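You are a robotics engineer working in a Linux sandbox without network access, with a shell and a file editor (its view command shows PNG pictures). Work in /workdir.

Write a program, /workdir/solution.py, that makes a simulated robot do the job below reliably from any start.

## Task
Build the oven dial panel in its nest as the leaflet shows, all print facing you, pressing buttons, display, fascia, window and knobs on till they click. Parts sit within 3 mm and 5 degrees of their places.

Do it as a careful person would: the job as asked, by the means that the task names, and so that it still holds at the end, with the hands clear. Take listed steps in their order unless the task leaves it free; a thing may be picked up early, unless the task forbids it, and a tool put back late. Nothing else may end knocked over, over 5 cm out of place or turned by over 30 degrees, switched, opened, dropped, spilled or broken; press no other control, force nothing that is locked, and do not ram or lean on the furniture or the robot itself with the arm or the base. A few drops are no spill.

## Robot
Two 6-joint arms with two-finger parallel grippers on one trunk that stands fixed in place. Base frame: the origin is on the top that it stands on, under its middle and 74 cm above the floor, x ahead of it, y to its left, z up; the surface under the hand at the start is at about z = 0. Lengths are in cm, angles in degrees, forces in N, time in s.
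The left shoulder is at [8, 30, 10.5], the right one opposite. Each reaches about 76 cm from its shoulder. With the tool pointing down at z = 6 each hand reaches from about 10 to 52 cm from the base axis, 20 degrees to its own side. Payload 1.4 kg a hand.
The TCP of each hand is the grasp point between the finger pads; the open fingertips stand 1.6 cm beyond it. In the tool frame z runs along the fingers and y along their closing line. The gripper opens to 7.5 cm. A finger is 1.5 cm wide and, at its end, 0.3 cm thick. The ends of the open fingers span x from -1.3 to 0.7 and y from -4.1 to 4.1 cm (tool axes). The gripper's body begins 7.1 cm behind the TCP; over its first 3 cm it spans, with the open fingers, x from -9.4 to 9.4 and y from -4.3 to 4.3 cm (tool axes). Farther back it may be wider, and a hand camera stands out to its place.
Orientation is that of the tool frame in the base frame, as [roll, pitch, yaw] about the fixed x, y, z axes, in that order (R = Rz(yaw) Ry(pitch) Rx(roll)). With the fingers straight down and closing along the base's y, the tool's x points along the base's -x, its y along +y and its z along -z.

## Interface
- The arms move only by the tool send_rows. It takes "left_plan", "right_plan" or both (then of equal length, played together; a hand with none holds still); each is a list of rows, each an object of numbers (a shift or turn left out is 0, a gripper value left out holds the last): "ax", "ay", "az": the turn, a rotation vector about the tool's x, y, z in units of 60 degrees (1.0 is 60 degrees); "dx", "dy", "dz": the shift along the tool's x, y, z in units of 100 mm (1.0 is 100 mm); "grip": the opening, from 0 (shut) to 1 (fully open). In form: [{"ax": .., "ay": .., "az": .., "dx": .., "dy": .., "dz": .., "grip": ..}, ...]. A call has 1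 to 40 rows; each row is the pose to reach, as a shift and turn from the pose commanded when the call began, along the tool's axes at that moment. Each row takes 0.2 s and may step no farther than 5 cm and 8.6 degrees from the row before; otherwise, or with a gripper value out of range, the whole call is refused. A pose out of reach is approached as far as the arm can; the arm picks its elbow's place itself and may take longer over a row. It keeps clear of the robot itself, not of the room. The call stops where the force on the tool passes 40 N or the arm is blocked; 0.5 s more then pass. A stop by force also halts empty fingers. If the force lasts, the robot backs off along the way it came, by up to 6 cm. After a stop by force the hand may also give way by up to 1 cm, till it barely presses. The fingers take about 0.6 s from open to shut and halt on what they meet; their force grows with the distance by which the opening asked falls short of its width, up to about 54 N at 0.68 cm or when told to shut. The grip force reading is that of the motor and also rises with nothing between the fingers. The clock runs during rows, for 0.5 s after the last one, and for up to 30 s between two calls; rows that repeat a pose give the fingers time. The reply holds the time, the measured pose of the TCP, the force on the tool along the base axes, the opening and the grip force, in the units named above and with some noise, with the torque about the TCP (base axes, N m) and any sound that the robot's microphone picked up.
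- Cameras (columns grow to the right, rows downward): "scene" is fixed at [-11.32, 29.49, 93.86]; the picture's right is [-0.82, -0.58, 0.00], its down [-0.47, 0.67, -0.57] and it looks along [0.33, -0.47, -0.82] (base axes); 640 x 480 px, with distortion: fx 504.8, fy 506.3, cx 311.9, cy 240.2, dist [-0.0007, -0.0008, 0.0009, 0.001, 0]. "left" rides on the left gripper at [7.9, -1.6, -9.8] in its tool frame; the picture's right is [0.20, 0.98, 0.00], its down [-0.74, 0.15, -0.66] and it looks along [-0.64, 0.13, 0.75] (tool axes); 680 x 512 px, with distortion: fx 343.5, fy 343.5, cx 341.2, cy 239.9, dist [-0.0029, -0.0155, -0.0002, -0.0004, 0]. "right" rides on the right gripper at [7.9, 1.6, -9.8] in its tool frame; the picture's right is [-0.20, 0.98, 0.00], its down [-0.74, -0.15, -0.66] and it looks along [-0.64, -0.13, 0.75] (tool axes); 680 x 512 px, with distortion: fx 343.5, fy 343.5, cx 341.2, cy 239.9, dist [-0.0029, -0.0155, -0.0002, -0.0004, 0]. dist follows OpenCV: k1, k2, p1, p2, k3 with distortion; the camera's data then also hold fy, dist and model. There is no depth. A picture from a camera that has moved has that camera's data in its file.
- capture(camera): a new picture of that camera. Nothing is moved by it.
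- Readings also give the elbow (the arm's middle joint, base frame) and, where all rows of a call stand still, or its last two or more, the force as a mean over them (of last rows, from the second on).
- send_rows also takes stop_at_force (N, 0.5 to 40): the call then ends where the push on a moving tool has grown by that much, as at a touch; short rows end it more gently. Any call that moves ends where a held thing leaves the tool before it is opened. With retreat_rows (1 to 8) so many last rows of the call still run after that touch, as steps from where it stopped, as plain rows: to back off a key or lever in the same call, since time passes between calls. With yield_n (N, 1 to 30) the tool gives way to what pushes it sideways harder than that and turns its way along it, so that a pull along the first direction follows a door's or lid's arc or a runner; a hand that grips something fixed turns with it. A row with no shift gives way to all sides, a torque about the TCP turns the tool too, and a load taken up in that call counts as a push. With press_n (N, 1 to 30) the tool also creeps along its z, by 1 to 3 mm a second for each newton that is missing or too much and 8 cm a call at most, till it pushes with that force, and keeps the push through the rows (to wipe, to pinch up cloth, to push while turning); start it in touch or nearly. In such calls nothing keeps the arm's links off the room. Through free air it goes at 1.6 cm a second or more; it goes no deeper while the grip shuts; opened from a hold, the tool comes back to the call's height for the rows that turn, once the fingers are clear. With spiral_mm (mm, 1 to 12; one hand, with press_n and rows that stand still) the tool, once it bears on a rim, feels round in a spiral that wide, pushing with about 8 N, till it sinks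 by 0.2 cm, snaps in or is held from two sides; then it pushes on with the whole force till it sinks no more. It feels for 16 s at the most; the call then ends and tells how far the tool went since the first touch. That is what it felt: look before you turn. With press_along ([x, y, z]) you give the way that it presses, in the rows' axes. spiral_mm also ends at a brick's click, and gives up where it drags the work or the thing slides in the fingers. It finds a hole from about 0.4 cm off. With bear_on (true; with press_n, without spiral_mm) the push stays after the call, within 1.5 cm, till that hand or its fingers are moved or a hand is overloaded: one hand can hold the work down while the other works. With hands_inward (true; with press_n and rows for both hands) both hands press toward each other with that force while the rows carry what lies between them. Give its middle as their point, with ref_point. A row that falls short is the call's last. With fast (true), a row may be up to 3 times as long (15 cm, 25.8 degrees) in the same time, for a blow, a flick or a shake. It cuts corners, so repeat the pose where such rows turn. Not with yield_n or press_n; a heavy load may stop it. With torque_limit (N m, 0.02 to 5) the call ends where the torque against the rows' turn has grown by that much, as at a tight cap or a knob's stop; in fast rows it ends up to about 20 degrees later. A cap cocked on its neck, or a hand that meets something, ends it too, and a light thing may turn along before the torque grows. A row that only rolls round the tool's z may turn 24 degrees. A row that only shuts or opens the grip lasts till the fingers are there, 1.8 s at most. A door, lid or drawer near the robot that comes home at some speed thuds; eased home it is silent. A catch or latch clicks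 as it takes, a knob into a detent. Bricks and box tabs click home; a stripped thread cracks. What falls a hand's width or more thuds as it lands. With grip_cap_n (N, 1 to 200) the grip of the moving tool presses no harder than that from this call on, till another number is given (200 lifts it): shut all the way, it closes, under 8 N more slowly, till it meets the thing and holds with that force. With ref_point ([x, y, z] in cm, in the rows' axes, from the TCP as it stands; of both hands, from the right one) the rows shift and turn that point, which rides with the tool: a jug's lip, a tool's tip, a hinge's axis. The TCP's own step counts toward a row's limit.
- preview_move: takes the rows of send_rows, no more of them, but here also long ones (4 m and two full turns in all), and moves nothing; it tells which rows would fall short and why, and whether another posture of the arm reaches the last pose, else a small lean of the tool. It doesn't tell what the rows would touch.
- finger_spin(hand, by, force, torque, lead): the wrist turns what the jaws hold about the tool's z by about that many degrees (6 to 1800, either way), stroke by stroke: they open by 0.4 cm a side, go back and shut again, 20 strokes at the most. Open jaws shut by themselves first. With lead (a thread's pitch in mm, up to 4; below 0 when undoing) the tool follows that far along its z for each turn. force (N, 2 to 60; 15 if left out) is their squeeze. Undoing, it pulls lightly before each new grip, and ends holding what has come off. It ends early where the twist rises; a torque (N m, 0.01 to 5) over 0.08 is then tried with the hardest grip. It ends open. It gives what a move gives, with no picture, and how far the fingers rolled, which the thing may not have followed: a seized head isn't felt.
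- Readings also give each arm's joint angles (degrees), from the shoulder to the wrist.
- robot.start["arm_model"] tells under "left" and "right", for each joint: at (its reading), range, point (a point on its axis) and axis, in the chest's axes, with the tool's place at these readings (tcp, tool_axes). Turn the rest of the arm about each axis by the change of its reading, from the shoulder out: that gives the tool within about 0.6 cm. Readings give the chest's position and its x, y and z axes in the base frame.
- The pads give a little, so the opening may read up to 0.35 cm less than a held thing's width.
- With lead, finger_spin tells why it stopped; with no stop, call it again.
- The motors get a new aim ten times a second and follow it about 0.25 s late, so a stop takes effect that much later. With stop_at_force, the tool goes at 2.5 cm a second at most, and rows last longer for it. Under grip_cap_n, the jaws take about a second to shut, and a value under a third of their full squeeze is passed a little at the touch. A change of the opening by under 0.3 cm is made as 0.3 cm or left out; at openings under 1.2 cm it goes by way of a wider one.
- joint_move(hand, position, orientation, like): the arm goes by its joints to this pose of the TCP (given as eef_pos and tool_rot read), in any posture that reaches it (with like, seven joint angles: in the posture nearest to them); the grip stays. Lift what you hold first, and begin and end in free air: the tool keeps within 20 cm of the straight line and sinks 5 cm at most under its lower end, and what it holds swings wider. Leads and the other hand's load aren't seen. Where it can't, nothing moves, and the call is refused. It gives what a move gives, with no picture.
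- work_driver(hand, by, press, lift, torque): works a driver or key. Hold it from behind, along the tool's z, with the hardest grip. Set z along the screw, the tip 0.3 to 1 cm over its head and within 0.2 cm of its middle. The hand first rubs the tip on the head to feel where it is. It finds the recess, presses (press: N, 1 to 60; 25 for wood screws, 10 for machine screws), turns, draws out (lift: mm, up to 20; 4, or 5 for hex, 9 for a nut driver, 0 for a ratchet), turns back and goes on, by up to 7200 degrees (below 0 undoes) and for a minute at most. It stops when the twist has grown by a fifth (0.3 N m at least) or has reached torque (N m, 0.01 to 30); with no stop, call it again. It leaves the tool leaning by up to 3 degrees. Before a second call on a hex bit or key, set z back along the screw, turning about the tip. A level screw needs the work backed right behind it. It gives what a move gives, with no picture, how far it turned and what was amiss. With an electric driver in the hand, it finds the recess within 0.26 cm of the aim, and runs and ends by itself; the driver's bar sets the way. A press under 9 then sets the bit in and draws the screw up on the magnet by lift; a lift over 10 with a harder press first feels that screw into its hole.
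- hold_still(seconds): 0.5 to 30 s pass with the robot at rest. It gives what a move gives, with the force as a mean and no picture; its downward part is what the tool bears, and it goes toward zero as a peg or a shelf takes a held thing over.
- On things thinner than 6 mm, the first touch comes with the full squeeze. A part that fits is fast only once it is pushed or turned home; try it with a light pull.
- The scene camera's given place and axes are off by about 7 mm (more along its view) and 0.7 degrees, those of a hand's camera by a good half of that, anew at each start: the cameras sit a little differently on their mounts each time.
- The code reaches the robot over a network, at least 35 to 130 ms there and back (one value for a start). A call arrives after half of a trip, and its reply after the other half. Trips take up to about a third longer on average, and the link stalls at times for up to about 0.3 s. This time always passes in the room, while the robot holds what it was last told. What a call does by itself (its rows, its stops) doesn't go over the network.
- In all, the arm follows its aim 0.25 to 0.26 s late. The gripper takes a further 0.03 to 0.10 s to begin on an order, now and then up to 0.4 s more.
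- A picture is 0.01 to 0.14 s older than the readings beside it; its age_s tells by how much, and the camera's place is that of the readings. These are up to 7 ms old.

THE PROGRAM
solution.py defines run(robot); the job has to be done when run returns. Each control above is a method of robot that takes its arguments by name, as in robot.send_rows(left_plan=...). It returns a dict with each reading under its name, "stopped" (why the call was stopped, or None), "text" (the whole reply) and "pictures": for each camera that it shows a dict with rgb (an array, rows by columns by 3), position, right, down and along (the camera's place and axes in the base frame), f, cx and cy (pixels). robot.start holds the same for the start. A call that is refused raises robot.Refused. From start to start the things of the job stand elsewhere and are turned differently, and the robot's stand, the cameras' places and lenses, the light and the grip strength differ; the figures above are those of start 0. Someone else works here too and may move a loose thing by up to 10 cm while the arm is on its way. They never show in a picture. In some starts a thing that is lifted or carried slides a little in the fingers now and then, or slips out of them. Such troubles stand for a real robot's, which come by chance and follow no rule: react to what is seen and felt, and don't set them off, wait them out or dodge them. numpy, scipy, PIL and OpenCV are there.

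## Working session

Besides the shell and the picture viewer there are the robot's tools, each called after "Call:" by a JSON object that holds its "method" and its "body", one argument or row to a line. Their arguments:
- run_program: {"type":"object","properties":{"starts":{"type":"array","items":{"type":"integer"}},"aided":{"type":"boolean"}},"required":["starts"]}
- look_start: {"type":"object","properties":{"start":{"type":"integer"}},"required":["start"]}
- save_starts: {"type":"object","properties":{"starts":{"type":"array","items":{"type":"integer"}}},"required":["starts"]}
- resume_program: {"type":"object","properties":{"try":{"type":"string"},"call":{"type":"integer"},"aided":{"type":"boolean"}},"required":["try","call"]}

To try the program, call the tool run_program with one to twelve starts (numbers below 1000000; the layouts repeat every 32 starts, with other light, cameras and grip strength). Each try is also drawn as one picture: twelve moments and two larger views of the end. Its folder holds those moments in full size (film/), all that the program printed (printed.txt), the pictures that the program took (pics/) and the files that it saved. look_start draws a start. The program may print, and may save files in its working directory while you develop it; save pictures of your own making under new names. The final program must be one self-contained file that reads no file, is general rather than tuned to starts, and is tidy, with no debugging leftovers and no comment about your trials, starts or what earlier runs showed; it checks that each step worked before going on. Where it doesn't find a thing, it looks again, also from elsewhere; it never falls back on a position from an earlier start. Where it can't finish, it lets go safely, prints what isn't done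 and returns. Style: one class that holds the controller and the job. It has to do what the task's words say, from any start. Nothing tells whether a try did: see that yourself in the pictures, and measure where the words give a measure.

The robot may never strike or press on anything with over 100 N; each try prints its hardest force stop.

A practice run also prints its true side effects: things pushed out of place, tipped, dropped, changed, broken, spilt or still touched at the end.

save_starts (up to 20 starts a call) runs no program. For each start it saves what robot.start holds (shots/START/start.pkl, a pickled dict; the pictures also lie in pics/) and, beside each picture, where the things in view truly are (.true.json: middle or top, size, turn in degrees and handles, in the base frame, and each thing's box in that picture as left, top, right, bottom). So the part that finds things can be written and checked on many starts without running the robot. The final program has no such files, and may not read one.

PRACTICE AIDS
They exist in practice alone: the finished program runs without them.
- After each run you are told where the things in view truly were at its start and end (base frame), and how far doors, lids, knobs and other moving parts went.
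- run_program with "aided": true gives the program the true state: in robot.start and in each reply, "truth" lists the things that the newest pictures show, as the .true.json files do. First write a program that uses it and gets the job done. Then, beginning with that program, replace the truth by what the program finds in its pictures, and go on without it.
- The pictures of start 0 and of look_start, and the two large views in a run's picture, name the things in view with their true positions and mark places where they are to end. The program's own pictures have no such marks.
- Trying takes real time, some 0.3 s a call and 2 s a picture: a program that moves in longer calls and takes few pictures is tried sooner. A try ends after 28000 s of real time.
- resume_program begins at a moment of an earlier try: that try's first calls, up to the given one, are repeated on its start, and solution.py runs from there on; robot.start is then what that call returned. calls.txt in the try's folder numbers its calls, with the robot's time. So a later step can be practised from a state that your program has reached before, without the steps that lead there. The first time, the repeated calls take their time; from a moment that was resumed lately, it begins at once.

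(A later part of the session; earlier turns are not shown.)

View /workdir/view/a.png

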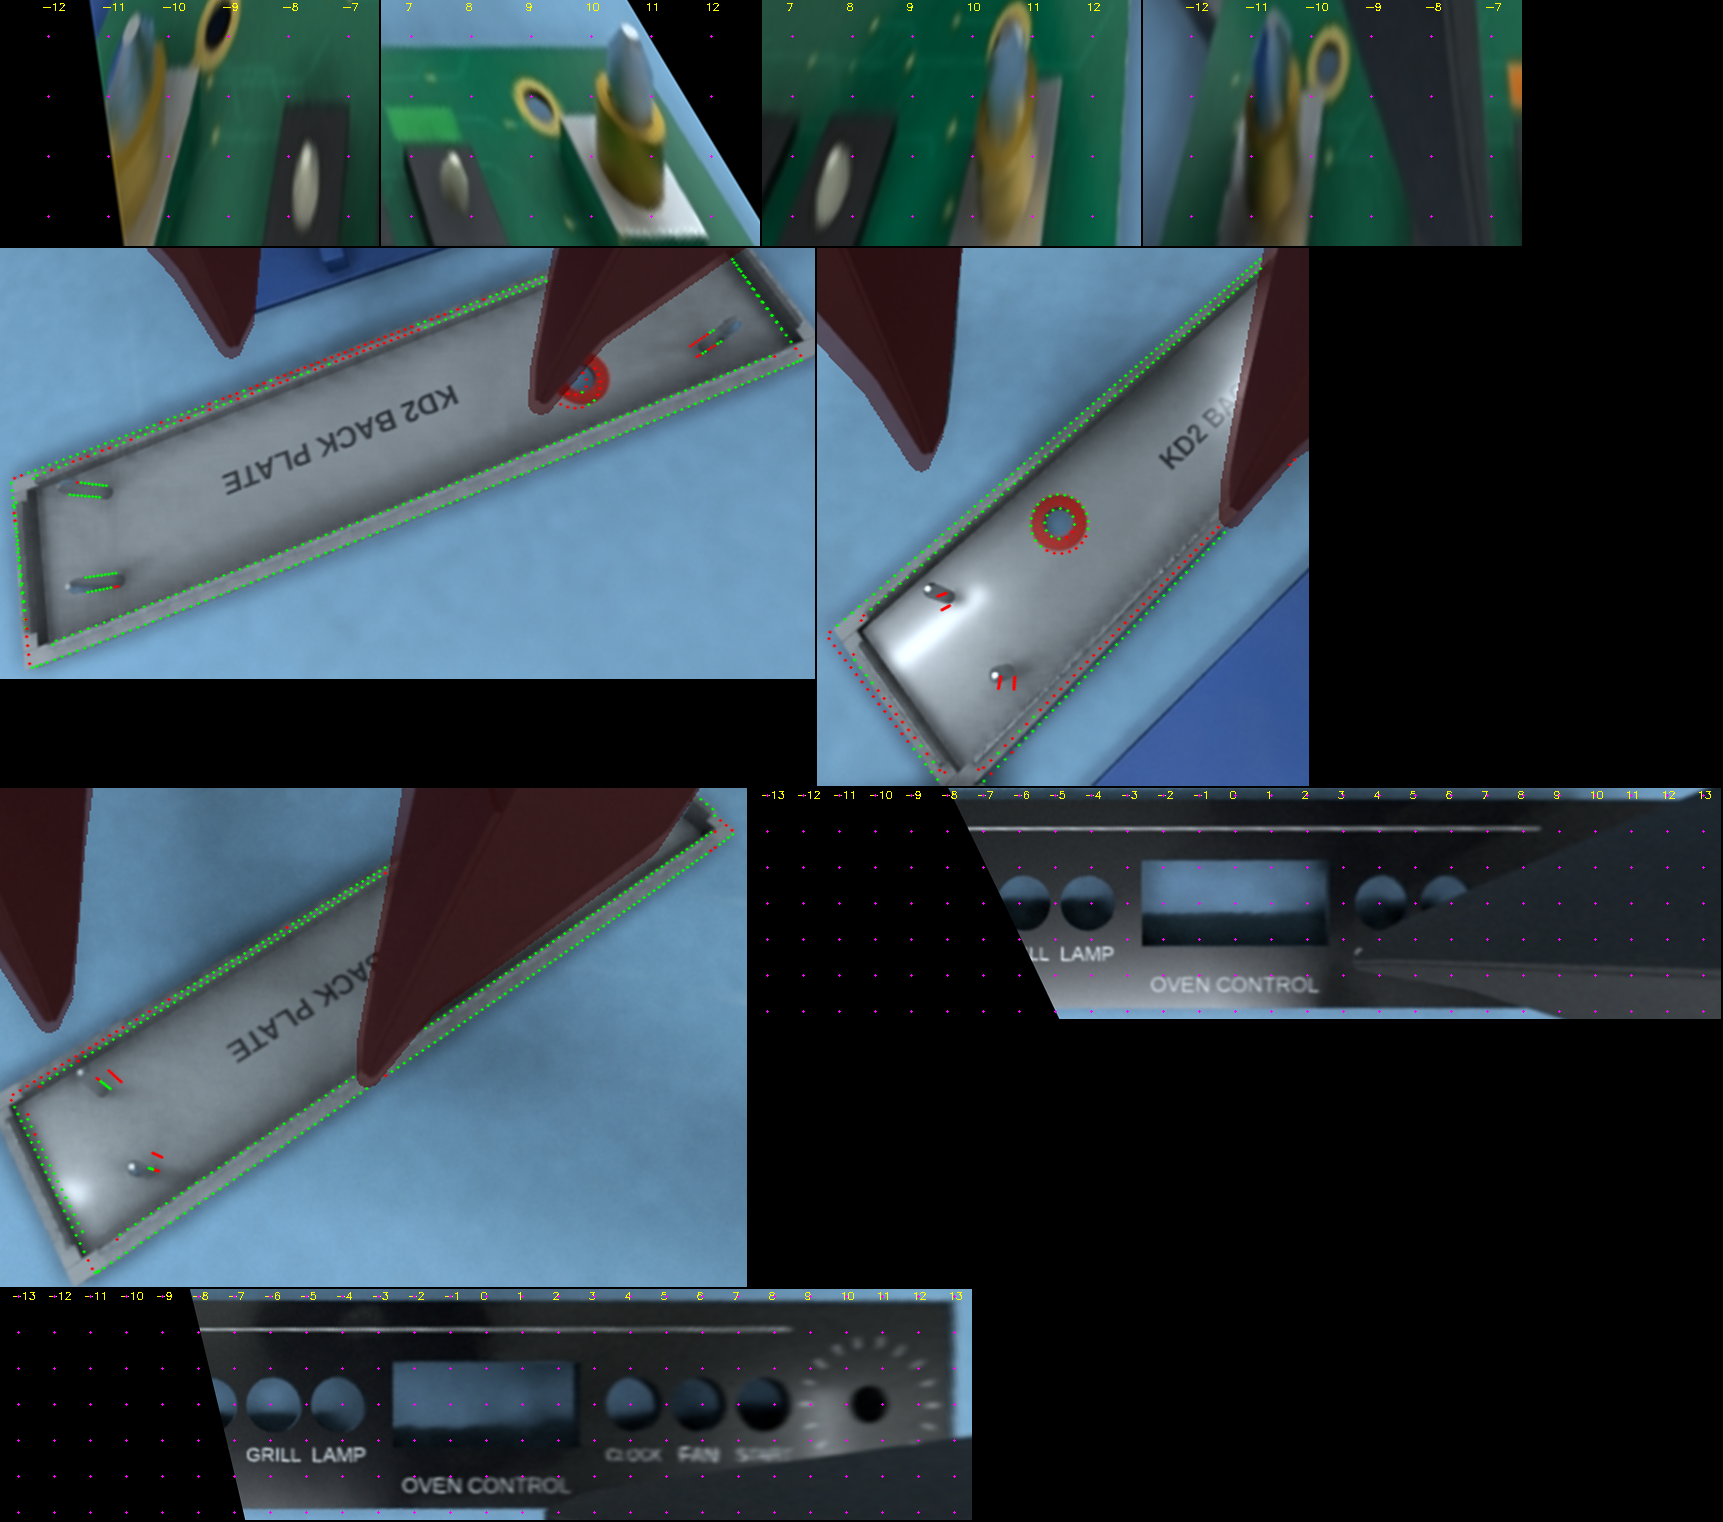

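```bash
cd /workdir; ls; ls src dev view runs; cat src/a_geo.py
```

```text
dev
pics
runs
shots
solution.py
src
start0
view
dev:
core.py
data.py
e1.py
e2.py
e3.py
kin.py
ml.py
mm.py
mont.py
ortho0.py
pm.py
t.py
t_fing.py
t_nest.py
t_ortho.py
xlib.py

runs:
002_start1
004_start0
005_start0
006_start3
006_start8

src:
a_geo.py
b_shapes.py
d_vision.py

view:
a.png
b.png
m0.png
m1.png
m2.png
m3.png
"""Builds the oven dial panel in its nest.

Lengths are in cm and angles in degrees. Poses are 4 x 4 matrices.
"""
from itertools import product
from types import SimpleNamespace as Record

import cv2
import numpy as np
from scipy.spatial.transform import Rotation

# ---------------------------------------------------------------- geometry

X, Y, Z = np.eye(3)


def shift(x=0.0, y=0.0, z=0.0):
    pose = np.eye(4)
    pose[:3, 3] = x, y, z
    return pose


def turn(axis, degrees):
    pose = np.eye(4)
    pose[:3, :3] = cv2.Rodrigues(np.radians(degrees) * np.asarray(axis, float))[0]
    return pose


def inverse(pose):
    result = np.eye(4)
    result[:3, :3] = pose[:3, :3].T
    result[:3, 3] = -pose[:3, :3].T @ pose[:3, 3]
    return result


def apply(pose, points):
    return np.asarray(points, float) @ pose[:3, :3].T + pose[:3, 3]


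def to_pose(twist):
    """Pose from a shift (cm) and a rotation vector (degrees)."""
    return shift(*twist[:3]) @ turn(twist[3:], 1.0)


def to_twist(pose):
    return np.append(pose[:3, 3], Rotation.from_matrix(pose[:3, :3]).as_rotvec(degrees=True))


def adjoint(pose):
    """Maps a small twist in the pose's own frame to the outer frame."""
    rot, (x, y, z) = pose[:3, :3], np.radians(pose[:3, 3])
    result = np.zeros((6, 6))
    result[:3, :3] = result[3:, 3:] = rot
    result[:3, 3:] = np.array([[0, -z, y], [z, 0, -x], [-y, x, 0]]) @ rot
    return result


def spread(*sigmas):
    return np.diag(np.square(sigmas))


def yaw_of(pose):
    return np.degrees(np.arctan2(pose[1, 0], pose[0, 0]))


def lean_of(pose):
    return np.degrees(np.arccos(np.clip(pose[2, 2], -1, 1)))


def unit(vectors):
    return vectors / (np.linalg.norm(vectors, axis=-1, keepdims=True) + 1e-9)


# ---------------------------------------------------------------- the arms

SHOULDER = {"left": np.array([6.0, 30.0, 10.5]), "right": np.array([6.0, -30.0, 10.5])}
JOINT_LOW = np.array([-140.0, -88.0, 2.0, -88.0, -88.0, -118.0])
JOINT_HIGH = np.array([140.0, 118.0, 175.0, 88.0, 88.0, 118.0])
UPPER_ARM, FOREARM, WRIST = 26.4, (24.5, 0.0, 6.0), 7.4
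TOOL = (4.4, 0.0, 16.63)
DOWN = turn(Y, 180)


def joint_frames(hand, q):
    """The frames of the six joints and, last, of the tool."""
    links = (turn(Z, q[0]), shift(x=2) @ turn(Y, q[1]), shift(z=UPPER_ARM) @ turn(Y, q[2] - 90),
             shift(*FOREARM) @ turn(Y, q[3] - 90), shift(z=-WRIST) @ turn(X, q[4]), turn(Z, q[5]),
             DOWN @ shift(*TOOL))
    frames = [shift(*SHOULDER[hand])]
    for link in links:
        frames.append(frames[-1] @ link)
    return frames[1:]


def tool_pose(hand, q):
    return joint_frames(hand, q)[-1]


def joints_for(hand, pose):
    """Joint angles that give the tool this pose, or None beyond the arm's length."""
    wrist = apply(pose, np.negative(TOOL)) - SHOULDER[hand]
    azimuth = np.degrees(np.arctan2(wrist[1], wrist[0]))
    pitch, side, roll = Rotation.from_matrix((turn(Z, -azimuth) @ pose @ DOWN)[:3, :3]).as_euler("YXZ")
    out, up = np.hypot(*wrist[:2]) - 2 + WRIST * np.sin(pitch), wrist[2] + WRIST * np.cos(pitch)
    forearm = np.linalg.norm(FOREARM)
    cosine = (out ** 2 + up ** 2 - UPPER_ARM ** 2 - forearm ** 2) / (2 * UPPER_ARM * forearm)
    if abs(cosine) > 1:
        return None
    bend = np.arccos(cosine)
    shoulder = np.arctan2(out, up) - np.arctan2(forearm * np.sin(bend), UPPER_ARM + forearm * cosine)
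    elbow = bend + np.arctan2(FOREARM[2], FOREARM[0])
    return np.append(azimuth, np.degrees([shoulder, elbow, pitch + np.pi - shoulder - elbow, side, roll]))
```

```bash
cd /workdir; cat src/b_shapes.py src/d_vision.py
```

```text
# ---------------------------------------------------------------- shapes
# A shape is a set of sample points on the edges of convex solids and printed marks. Each sample
# knows the two faces that meet there: their normals, their colours and the way out of each.

ANY = (np.nan,) * 3
TABLE, BLUE, GREEN = (112, 158, 192), (48, 78, 140), (28, 100, 66)
BLACK, DARK, GREY, LIGHT = (32, 34, 37), (68, 70, 73), (132, 137, 140), (175, 180, 180)
WHITE, CREAM, GOLD, RED = (205, 212, 208), (170, 172, 150), (165, 145, 70), (165, 42, 36)


def rectangle(x, y, length, width):
    return np.array([x, y]) + np.array([[-1, -1], [1, -1], [1, 1], [-1, 1]]) * [length / 2, width / 2]


def circle(x, y, diameter, corners=24):
    angle = np.arange(corners) * 2 * np.pi / corners
    return np.array([x, y]) + np.column_stack([np.cos(angle), np.sin(angle)]) * diameter / 2


def edge(start, end, normals, insides, colours, behind, crease=True, spacing=0.25):
    """Samples of the edge between two faces; `insides` holds a point of each face."""
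    start, end = np.asarray(start, float), np.asarray(end, float)
    length, along = np.linalg.norm(end - start), unit(end - start)
    count = max(1, int(length / spacing + 0.1337))
    outs = unit(np.cross(along, normals))
    outs *= np.sign(np.sum(outs * (start - np.asarray(insides)), axis=1, keepdims=True))
    rest = np.concatenate([along, *normals, *outs, *colours, behind, [crease]])
    points = start + np.outer((np.arange(count) + 0.5) / count, end - start)
    return np.hstack([points, np.tile(rest, (count, 1))])


def mark(outline, z, colour, behind):
    """A flat, convex patch that faces up."""
    ring = np.column_stack([outline, np.full(len(outline), z)])
    edges = [edge(a, b, [Z, -Z], [ring.mean(0)] * 2, [colour, colour], behind)
             for a, b in zip(ring, np.roll(ring, -1, 0))]
    return Record(edges=np.vstack(edges), solids=[])


def block(outline, foot, top, colour, side=None, behind=ANY, upper=None, show="top sides foot"):
    """An upright convex solid. It tapers to the outline `upper`; `show` names its usable edges."""
    low = np.column_stack([outline, np.full(len(outline), foot)])
    high = np.column_stack([outline if upper is None else upper, np.full(len(outline), top)])
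    low_next, high_next = np.roll(low, -1, 0), np.roll(high, -1, 0)
    normals, middles = unit(np.cross(low_next - low, high - low)), (low + low_next + high + high_next) / 4
    crease, side = side is not None, colour if side is None else side
    edges = [np.zeros((0, 28))]
    for i in range(len(outline)):
        if "top" in show:
            edges.append(edge(high[i], high_next[i], [Z, normals[i]], [high.mean(0), middles[i]],
                              [colour, side], behind, crease))
        if "foot" in show:
            edges.append(edge(low[i], low_next[i], [normals[i], -Z], [middles[i], low.mean(0)],
                              [side, side], behind, False))
        if "sides" in show:
            edges.append(edge(low[i], high[i], normals[[i - 1, i]], middles[[i - 1, i]], [side, side],
                              behind, False, 0.2))
    planes = np.column_stack([normals, np.sum(normals * low, axis=1)])
    return Record(edges=np.vstack(edges), solids=[np.vstack([planes, [0, 0, 1, top], [0, 0, -1, -foot]])])


def joined(shapes):
    return Record(edges=np.vstack([s.edges for s in shapes]), solids=[p for s in shapes for p in s.solids])


def moved(shape, pose):
    edges, rot = shape.edges.copy(), pose[:3, :3]
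    edges[:, :18] = (edges[:, :18].reshape(-1, 3) @ rot.T).reshape(-1, 18)
    edges[:, :3] += pose[:3, 3]
    solids = [np.column_stack([p[:, :3] @ rot.T, p[:, 3] + p[:, :3] @ rot.T @ pose[:3, 3]])
              for p in shape.solids]
    return Record(edges=edges, solids=solids)


def hidden(points, eye, solids):
    """Which points some solid hides from the eye."""
    rays = eye - points
    points = points + 0.04 * unit(rays)
    result = np.zeros(len(points), bool)
    for planes in solids:
        speed, room = rays @ planes[:, :3].T, planes[:, 3] - 0.02 - points @ planes[:, :3].T
        when = room / np.where(speed == 0, 1e-9, speed)
        enter, leave = np.where(speed < 0, when, 0).max(1), np.where(speed >= 0, when, 1).min(1)
        result |= np.maximum(enter, 0) < leave
    return result


def visible_edges(shape, eye):
    """The samples that the eye sees, with the way across each and the colours on its two sides."""
    edges = shape.edges
    rays = eye - edges[:, :3]
    first, second = np.sum(rays * edges[:, 6:9], 1) > 0, np.sum(rays * edges[:, 9:12], 1) > 0
    index = np.flatnonzero((first != second) | (first & (edges[:, 27] > 0)))
    index = index[~hidden(edges[index, :3], eye, shape.solids)]
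    edges, first, both = edges[index], first[index, None], (first & second)[index, None]
    return Record(index=index, points=edges[:, :3], along=edges[:, 3:6],
                  across=np.where(first, edges[:, 12:15], edges[:, 15:18]),
                  inner=np.where(first, edges[:, 18:21], edges[:, 21:24]),
                  outer=np.where(both, edges[:, 21:24], edges[:, 24:27]))


# ---------------------------------------------------------------- measuring in a picture

def project(view, points):
    """Pixels of points given in the camera's frame; NaN for those far outside the view."""
    depth = np.where(points[..., 2] > 0.5, points[..., 2], np.nan)
    x, y = points[..., 0] / depth, points[..., 1] / depth
    r2 = x * x + y * y
    r2 = np.where(r2 < 3.0, r2, np.nan)
    k1, k2, p1, p2, k3 = view.dist
    radial = 1 + r2 * (k1 + r2 * (k2 + r2 * k3))
    return np.stack([view.cx + view.fx * (x * radial + 2 * p1 * x * y + p2 * (r2 + 2 * x * x)),
                     view.cy + view.fy * (y * radial + p1 * (r2 + 2 * y * y) + 2 * p2 * x * y)], -1)


def sample(image, pixels, how=cv2.INTER_LINEAR):
    return cv2.remap(image, np.nan_to_num(pixels, nan=-9.0).astype(np.float32), None, how)


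def tone(rgb):
    """Colour as (a third of log brightness, red against green, blue against green)."""
    red, green, blue = np.moveaxis(np.log(np.asarray(rgb, np.float32) + 14), -1, 0)
    return np.stack([(red + green + blue) / 9, red - green, blue - green], -1)


def make_view(picture, gains):
    """A picture, balanced so that the table top has its usual colour."""
    rgb = picture["rgb"].astype(np.float32)
    few = rgb[::4, ::4].reshape(-1, 3)
    _, red, blue = tone(few).T
    table = few[(red < -0.17) & (red > -0.55) & (blue > 0.03) & (blue < 0.36) & (few[:, 1] > 75)]
    if len(table) > 600:
        gains = np.array(TABLE) / np.median(table, axis=0)
    rgb = cv2.GaussianBlur(rgb * np.float32(gains), (0, 0), 0.6)
    return Record(rgb=rgb, gains=gains, free=np.ones(rgb.shape[:2], np.uint8), fx=picture["f"],
                  fy=picture.get("fy", picture["f"]), cx=picture["cx"], cy=picture["cy"],
                  dist=np.asarray(picture.get("dist", np.zeros(5)), float))


def find_edges(view, seen, pose, reach, free):
    """For each sample, the steps in colour that lie within `reach` pixels across its edge."""
    pixels = project(view, apply(pose, seen.points))
    along = project(view, apply(pose, seen.points + 0.01 * seen.along)) - pixels
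    normals = unit(along)[:, ::-1] * [1, -1]
    across = project(view, apply(pose, seen.points + 0.01 * seen.across)) - pixels
    normals *= np.sign(np.sum(normals * across, 1, keepdims=True))
    usable = np.flatnonzero(np.isfinite(normals).all(1) & (sample(free, pixels[None], cv2.INTER_NEAREST)[0] > 0))
    if len(usable) < 4:
        return None
    pixels, normals = pixels[usable], normals[usable]
    step = 0.5 if reach < 6 else 1.0
    offsets, gap = np.arange(-reach - 2, reach + 2.01, step), int(1 / step)
    line = pixels[:, None] + normals[:, None] * offsets[None, :, None]
    profile = sum(sample(view.rgb, line + k * normals[:, None, ::-1] * [1, -1]) for k in (-1, 0, 1)) / 3
    slope = np.linalg.norm(profile[:, 3 * gap:-gap] - profile[:, gap:-3 * gap], axis=2)
    tones, offsets = tone(profile), offsets[2 * gap:-2 * gap]
    before, after = tones[:, :-4 * gap], tones[:, 4 * gap:]
    inner, outer = tone(seen.inner[usable])[:, None], tone(seen.outer[usable])[:, None]
    wanted = np.where(np.isnan(outer), (before + after) / 2, outer) - inner
    wrong = np.sum((after - before) * wanted, 2) < 0
    left, middle, right = slope[:, :-2], slope[:, 1:-1], slope[:, 2:]
    peak = (middle > left) & (middle >= right) & ~wrong[:, 1:-1]
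    peak &= sample(free, line[:, 2 * gap + 1:-2 * gap - 1], cv2.INTER_NEAREST) > 0
    strength = np.where(peak, middle ** 2 / (middle ** 2 + 14.0 ** 2), 0)
    place = offsets[1:-1] + step * 0.5 * (left - right) / np.minimum(left - 2 * middle + right, -1e-6)
    best = np.argsort(-strength, 1)[:, :4]
    return Record(usable=usable, points=seen.points[usable], pixels=pixels, normals=normals,
                  place=np.take_along_axis(np.where(peak, place, 0), best, 1),
                  strength=np.take_along_axis(strength, best, 1))


def match(view, found, pose, width):
    """Distance from each sample to its likeliest step, and that step's weight."""
    moved_by = np.sum((project(view, apply(pose, found.points)) - found.pixels) * found.normals, 1)
    gaps = found.place - np.nan_to_num(moved_by, nan=99.0)[:, None]
    weights = found.strength / (1 + (gaps / width) ** 2) ** 2
    rows, best = np.arange(len(gaps)), weights.argmax(1)
    return gaps[rows, best], weights[rows, best]


def slopes(view, found, pose):
    """Pixels that each sample moves across its edge per unit twist of the shape."""
    points = apply(pose, found.points)
    gain = found.normals * [view.fx, view.fy] / points[:, 2:]
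    push = np.column_stack([gain, -np.sum(gain * points[:, :2], 1) / points[:, 2]]) @ pose[:3, :3]
    return np.hstack([push, np.radians(np.cross(found.points, push))])


def fit(view, shape, guess, doubt, reaches=(10, 5, 3), free=None, start=None):
    """The shape's pose in the camera's frame, from a guess and its covariance `doubt`.

    The result also holds the covariance, and the share and number of samples that lie on an edge.
    """
    free = view.free if free is None else free
    pose, prior = guess if start is None else start, np.linalg.inv(doubt)
    for reach in reaches:
        seen = visible_edges(shape, inverse(pose)[:3, 3])
        found = find_edges(view, seen, pose, reach, free) if len(seen.index) else None
        if found is None:
            return Record(pose=guess, doubt=doubt, share=0.0, count=0.0, information=np.zeros((6, 6)))
        for width in reach * np.array([0.8, 0.6, 0.45, 0.35, 0.3]):
            gaps, weights = match(view, found, pose, width)
            slope = slopes(view, found, pose)
            weighted = slope.T * weights / max(1.0, width / 2) ** 2
            information = weighted @ slope
            pull = weighted @ gaps - prior @ to_twist(inverse(guess) @ pose)
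            pose = pose @ to_pose(np.linalg.solve(information + prior, pull))
    weights = match(view, found, pose, 1.6)[1]
    return Record(pose=pose, doubt=np.linalg.inv(information + prior), information=information,
                  share=weights.mean(), count=weights.sum(), found=found, seen=seen)


# The outlines of a finger (y from its pad outward), of the two carriages and of the gripper's body.
FINGER = np.array([[1.0, 2.3, -7.6], [1.0, 2.3, -5.4], [-5.0, 0.05, -3.9], [1.0, 0.0, -7.6], [-5.0, 0.05, -7.6],
                   [0.95, 0.6, -1.5], [0.95, 0.0, -1.5], [-2.4, 0.0, -1.5]])
FINGER_END = np.array([[0.95, 0.6, -1.5], [0.95, 0.0, -1.5], [-2.4, 0.0, -1.5], [0.9, 0.15, 1.3],
                       [0.9, 0.0, 1.3], [-0.1, 0.0, 1.3]])
CARRIAGES = (np.array(list(product((-3.0, 1.1), (-3.7, 2.4), (-9.5, -6.6)))),
             np.array(list(product((-9.0, -2.0), (-3.7, 2.4), (-9.5, -6.6)))))
BODY = np.array(list(product((-9.0, 0.5), (-4.6, 4.6), (-14.0, -7.2))))


def cover(view, free, points, margin):
    """Blanks the convex outline of points in the camera's frame."""
    pixels = points[:, :2] / np.maximum(points[:, 2:], 0.3) * [view.fx, view.fy] + [view.cx, view.cy]
    exact = project(view, points)
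    hull = cv2.convexHull(np.where(np.isnan(exact), pixels, exact).round().astype(np.int32))
    cv2.fillConvexPoly(free, hull, 0)
    cv2.polylines(free, [hull], True, 0, 2 * margin + 1)


def cover_gripper(view, hand, mount, opening, margin=3):
    """Marks the pixels that the gripper fills; `mount` is the camera's pose in the tool's frame."""
    near = 1 if hand == "left" else -1
    pieces = [(FINGER, 1), (FINGER, -1), (FINGER_END, 1), (FINGER_END, -1), (CARRIAGES[0], near),
              (CARRIAGES[1], -near)]
    for points, side in pieces:
        cover(view, view.free, apply(inverse(mount), (points + [0, opening / 2, 0]) * [1, side, 1]), margin)
    cover(view, view.free, apply(inverse(mount), BODY), margin)
```

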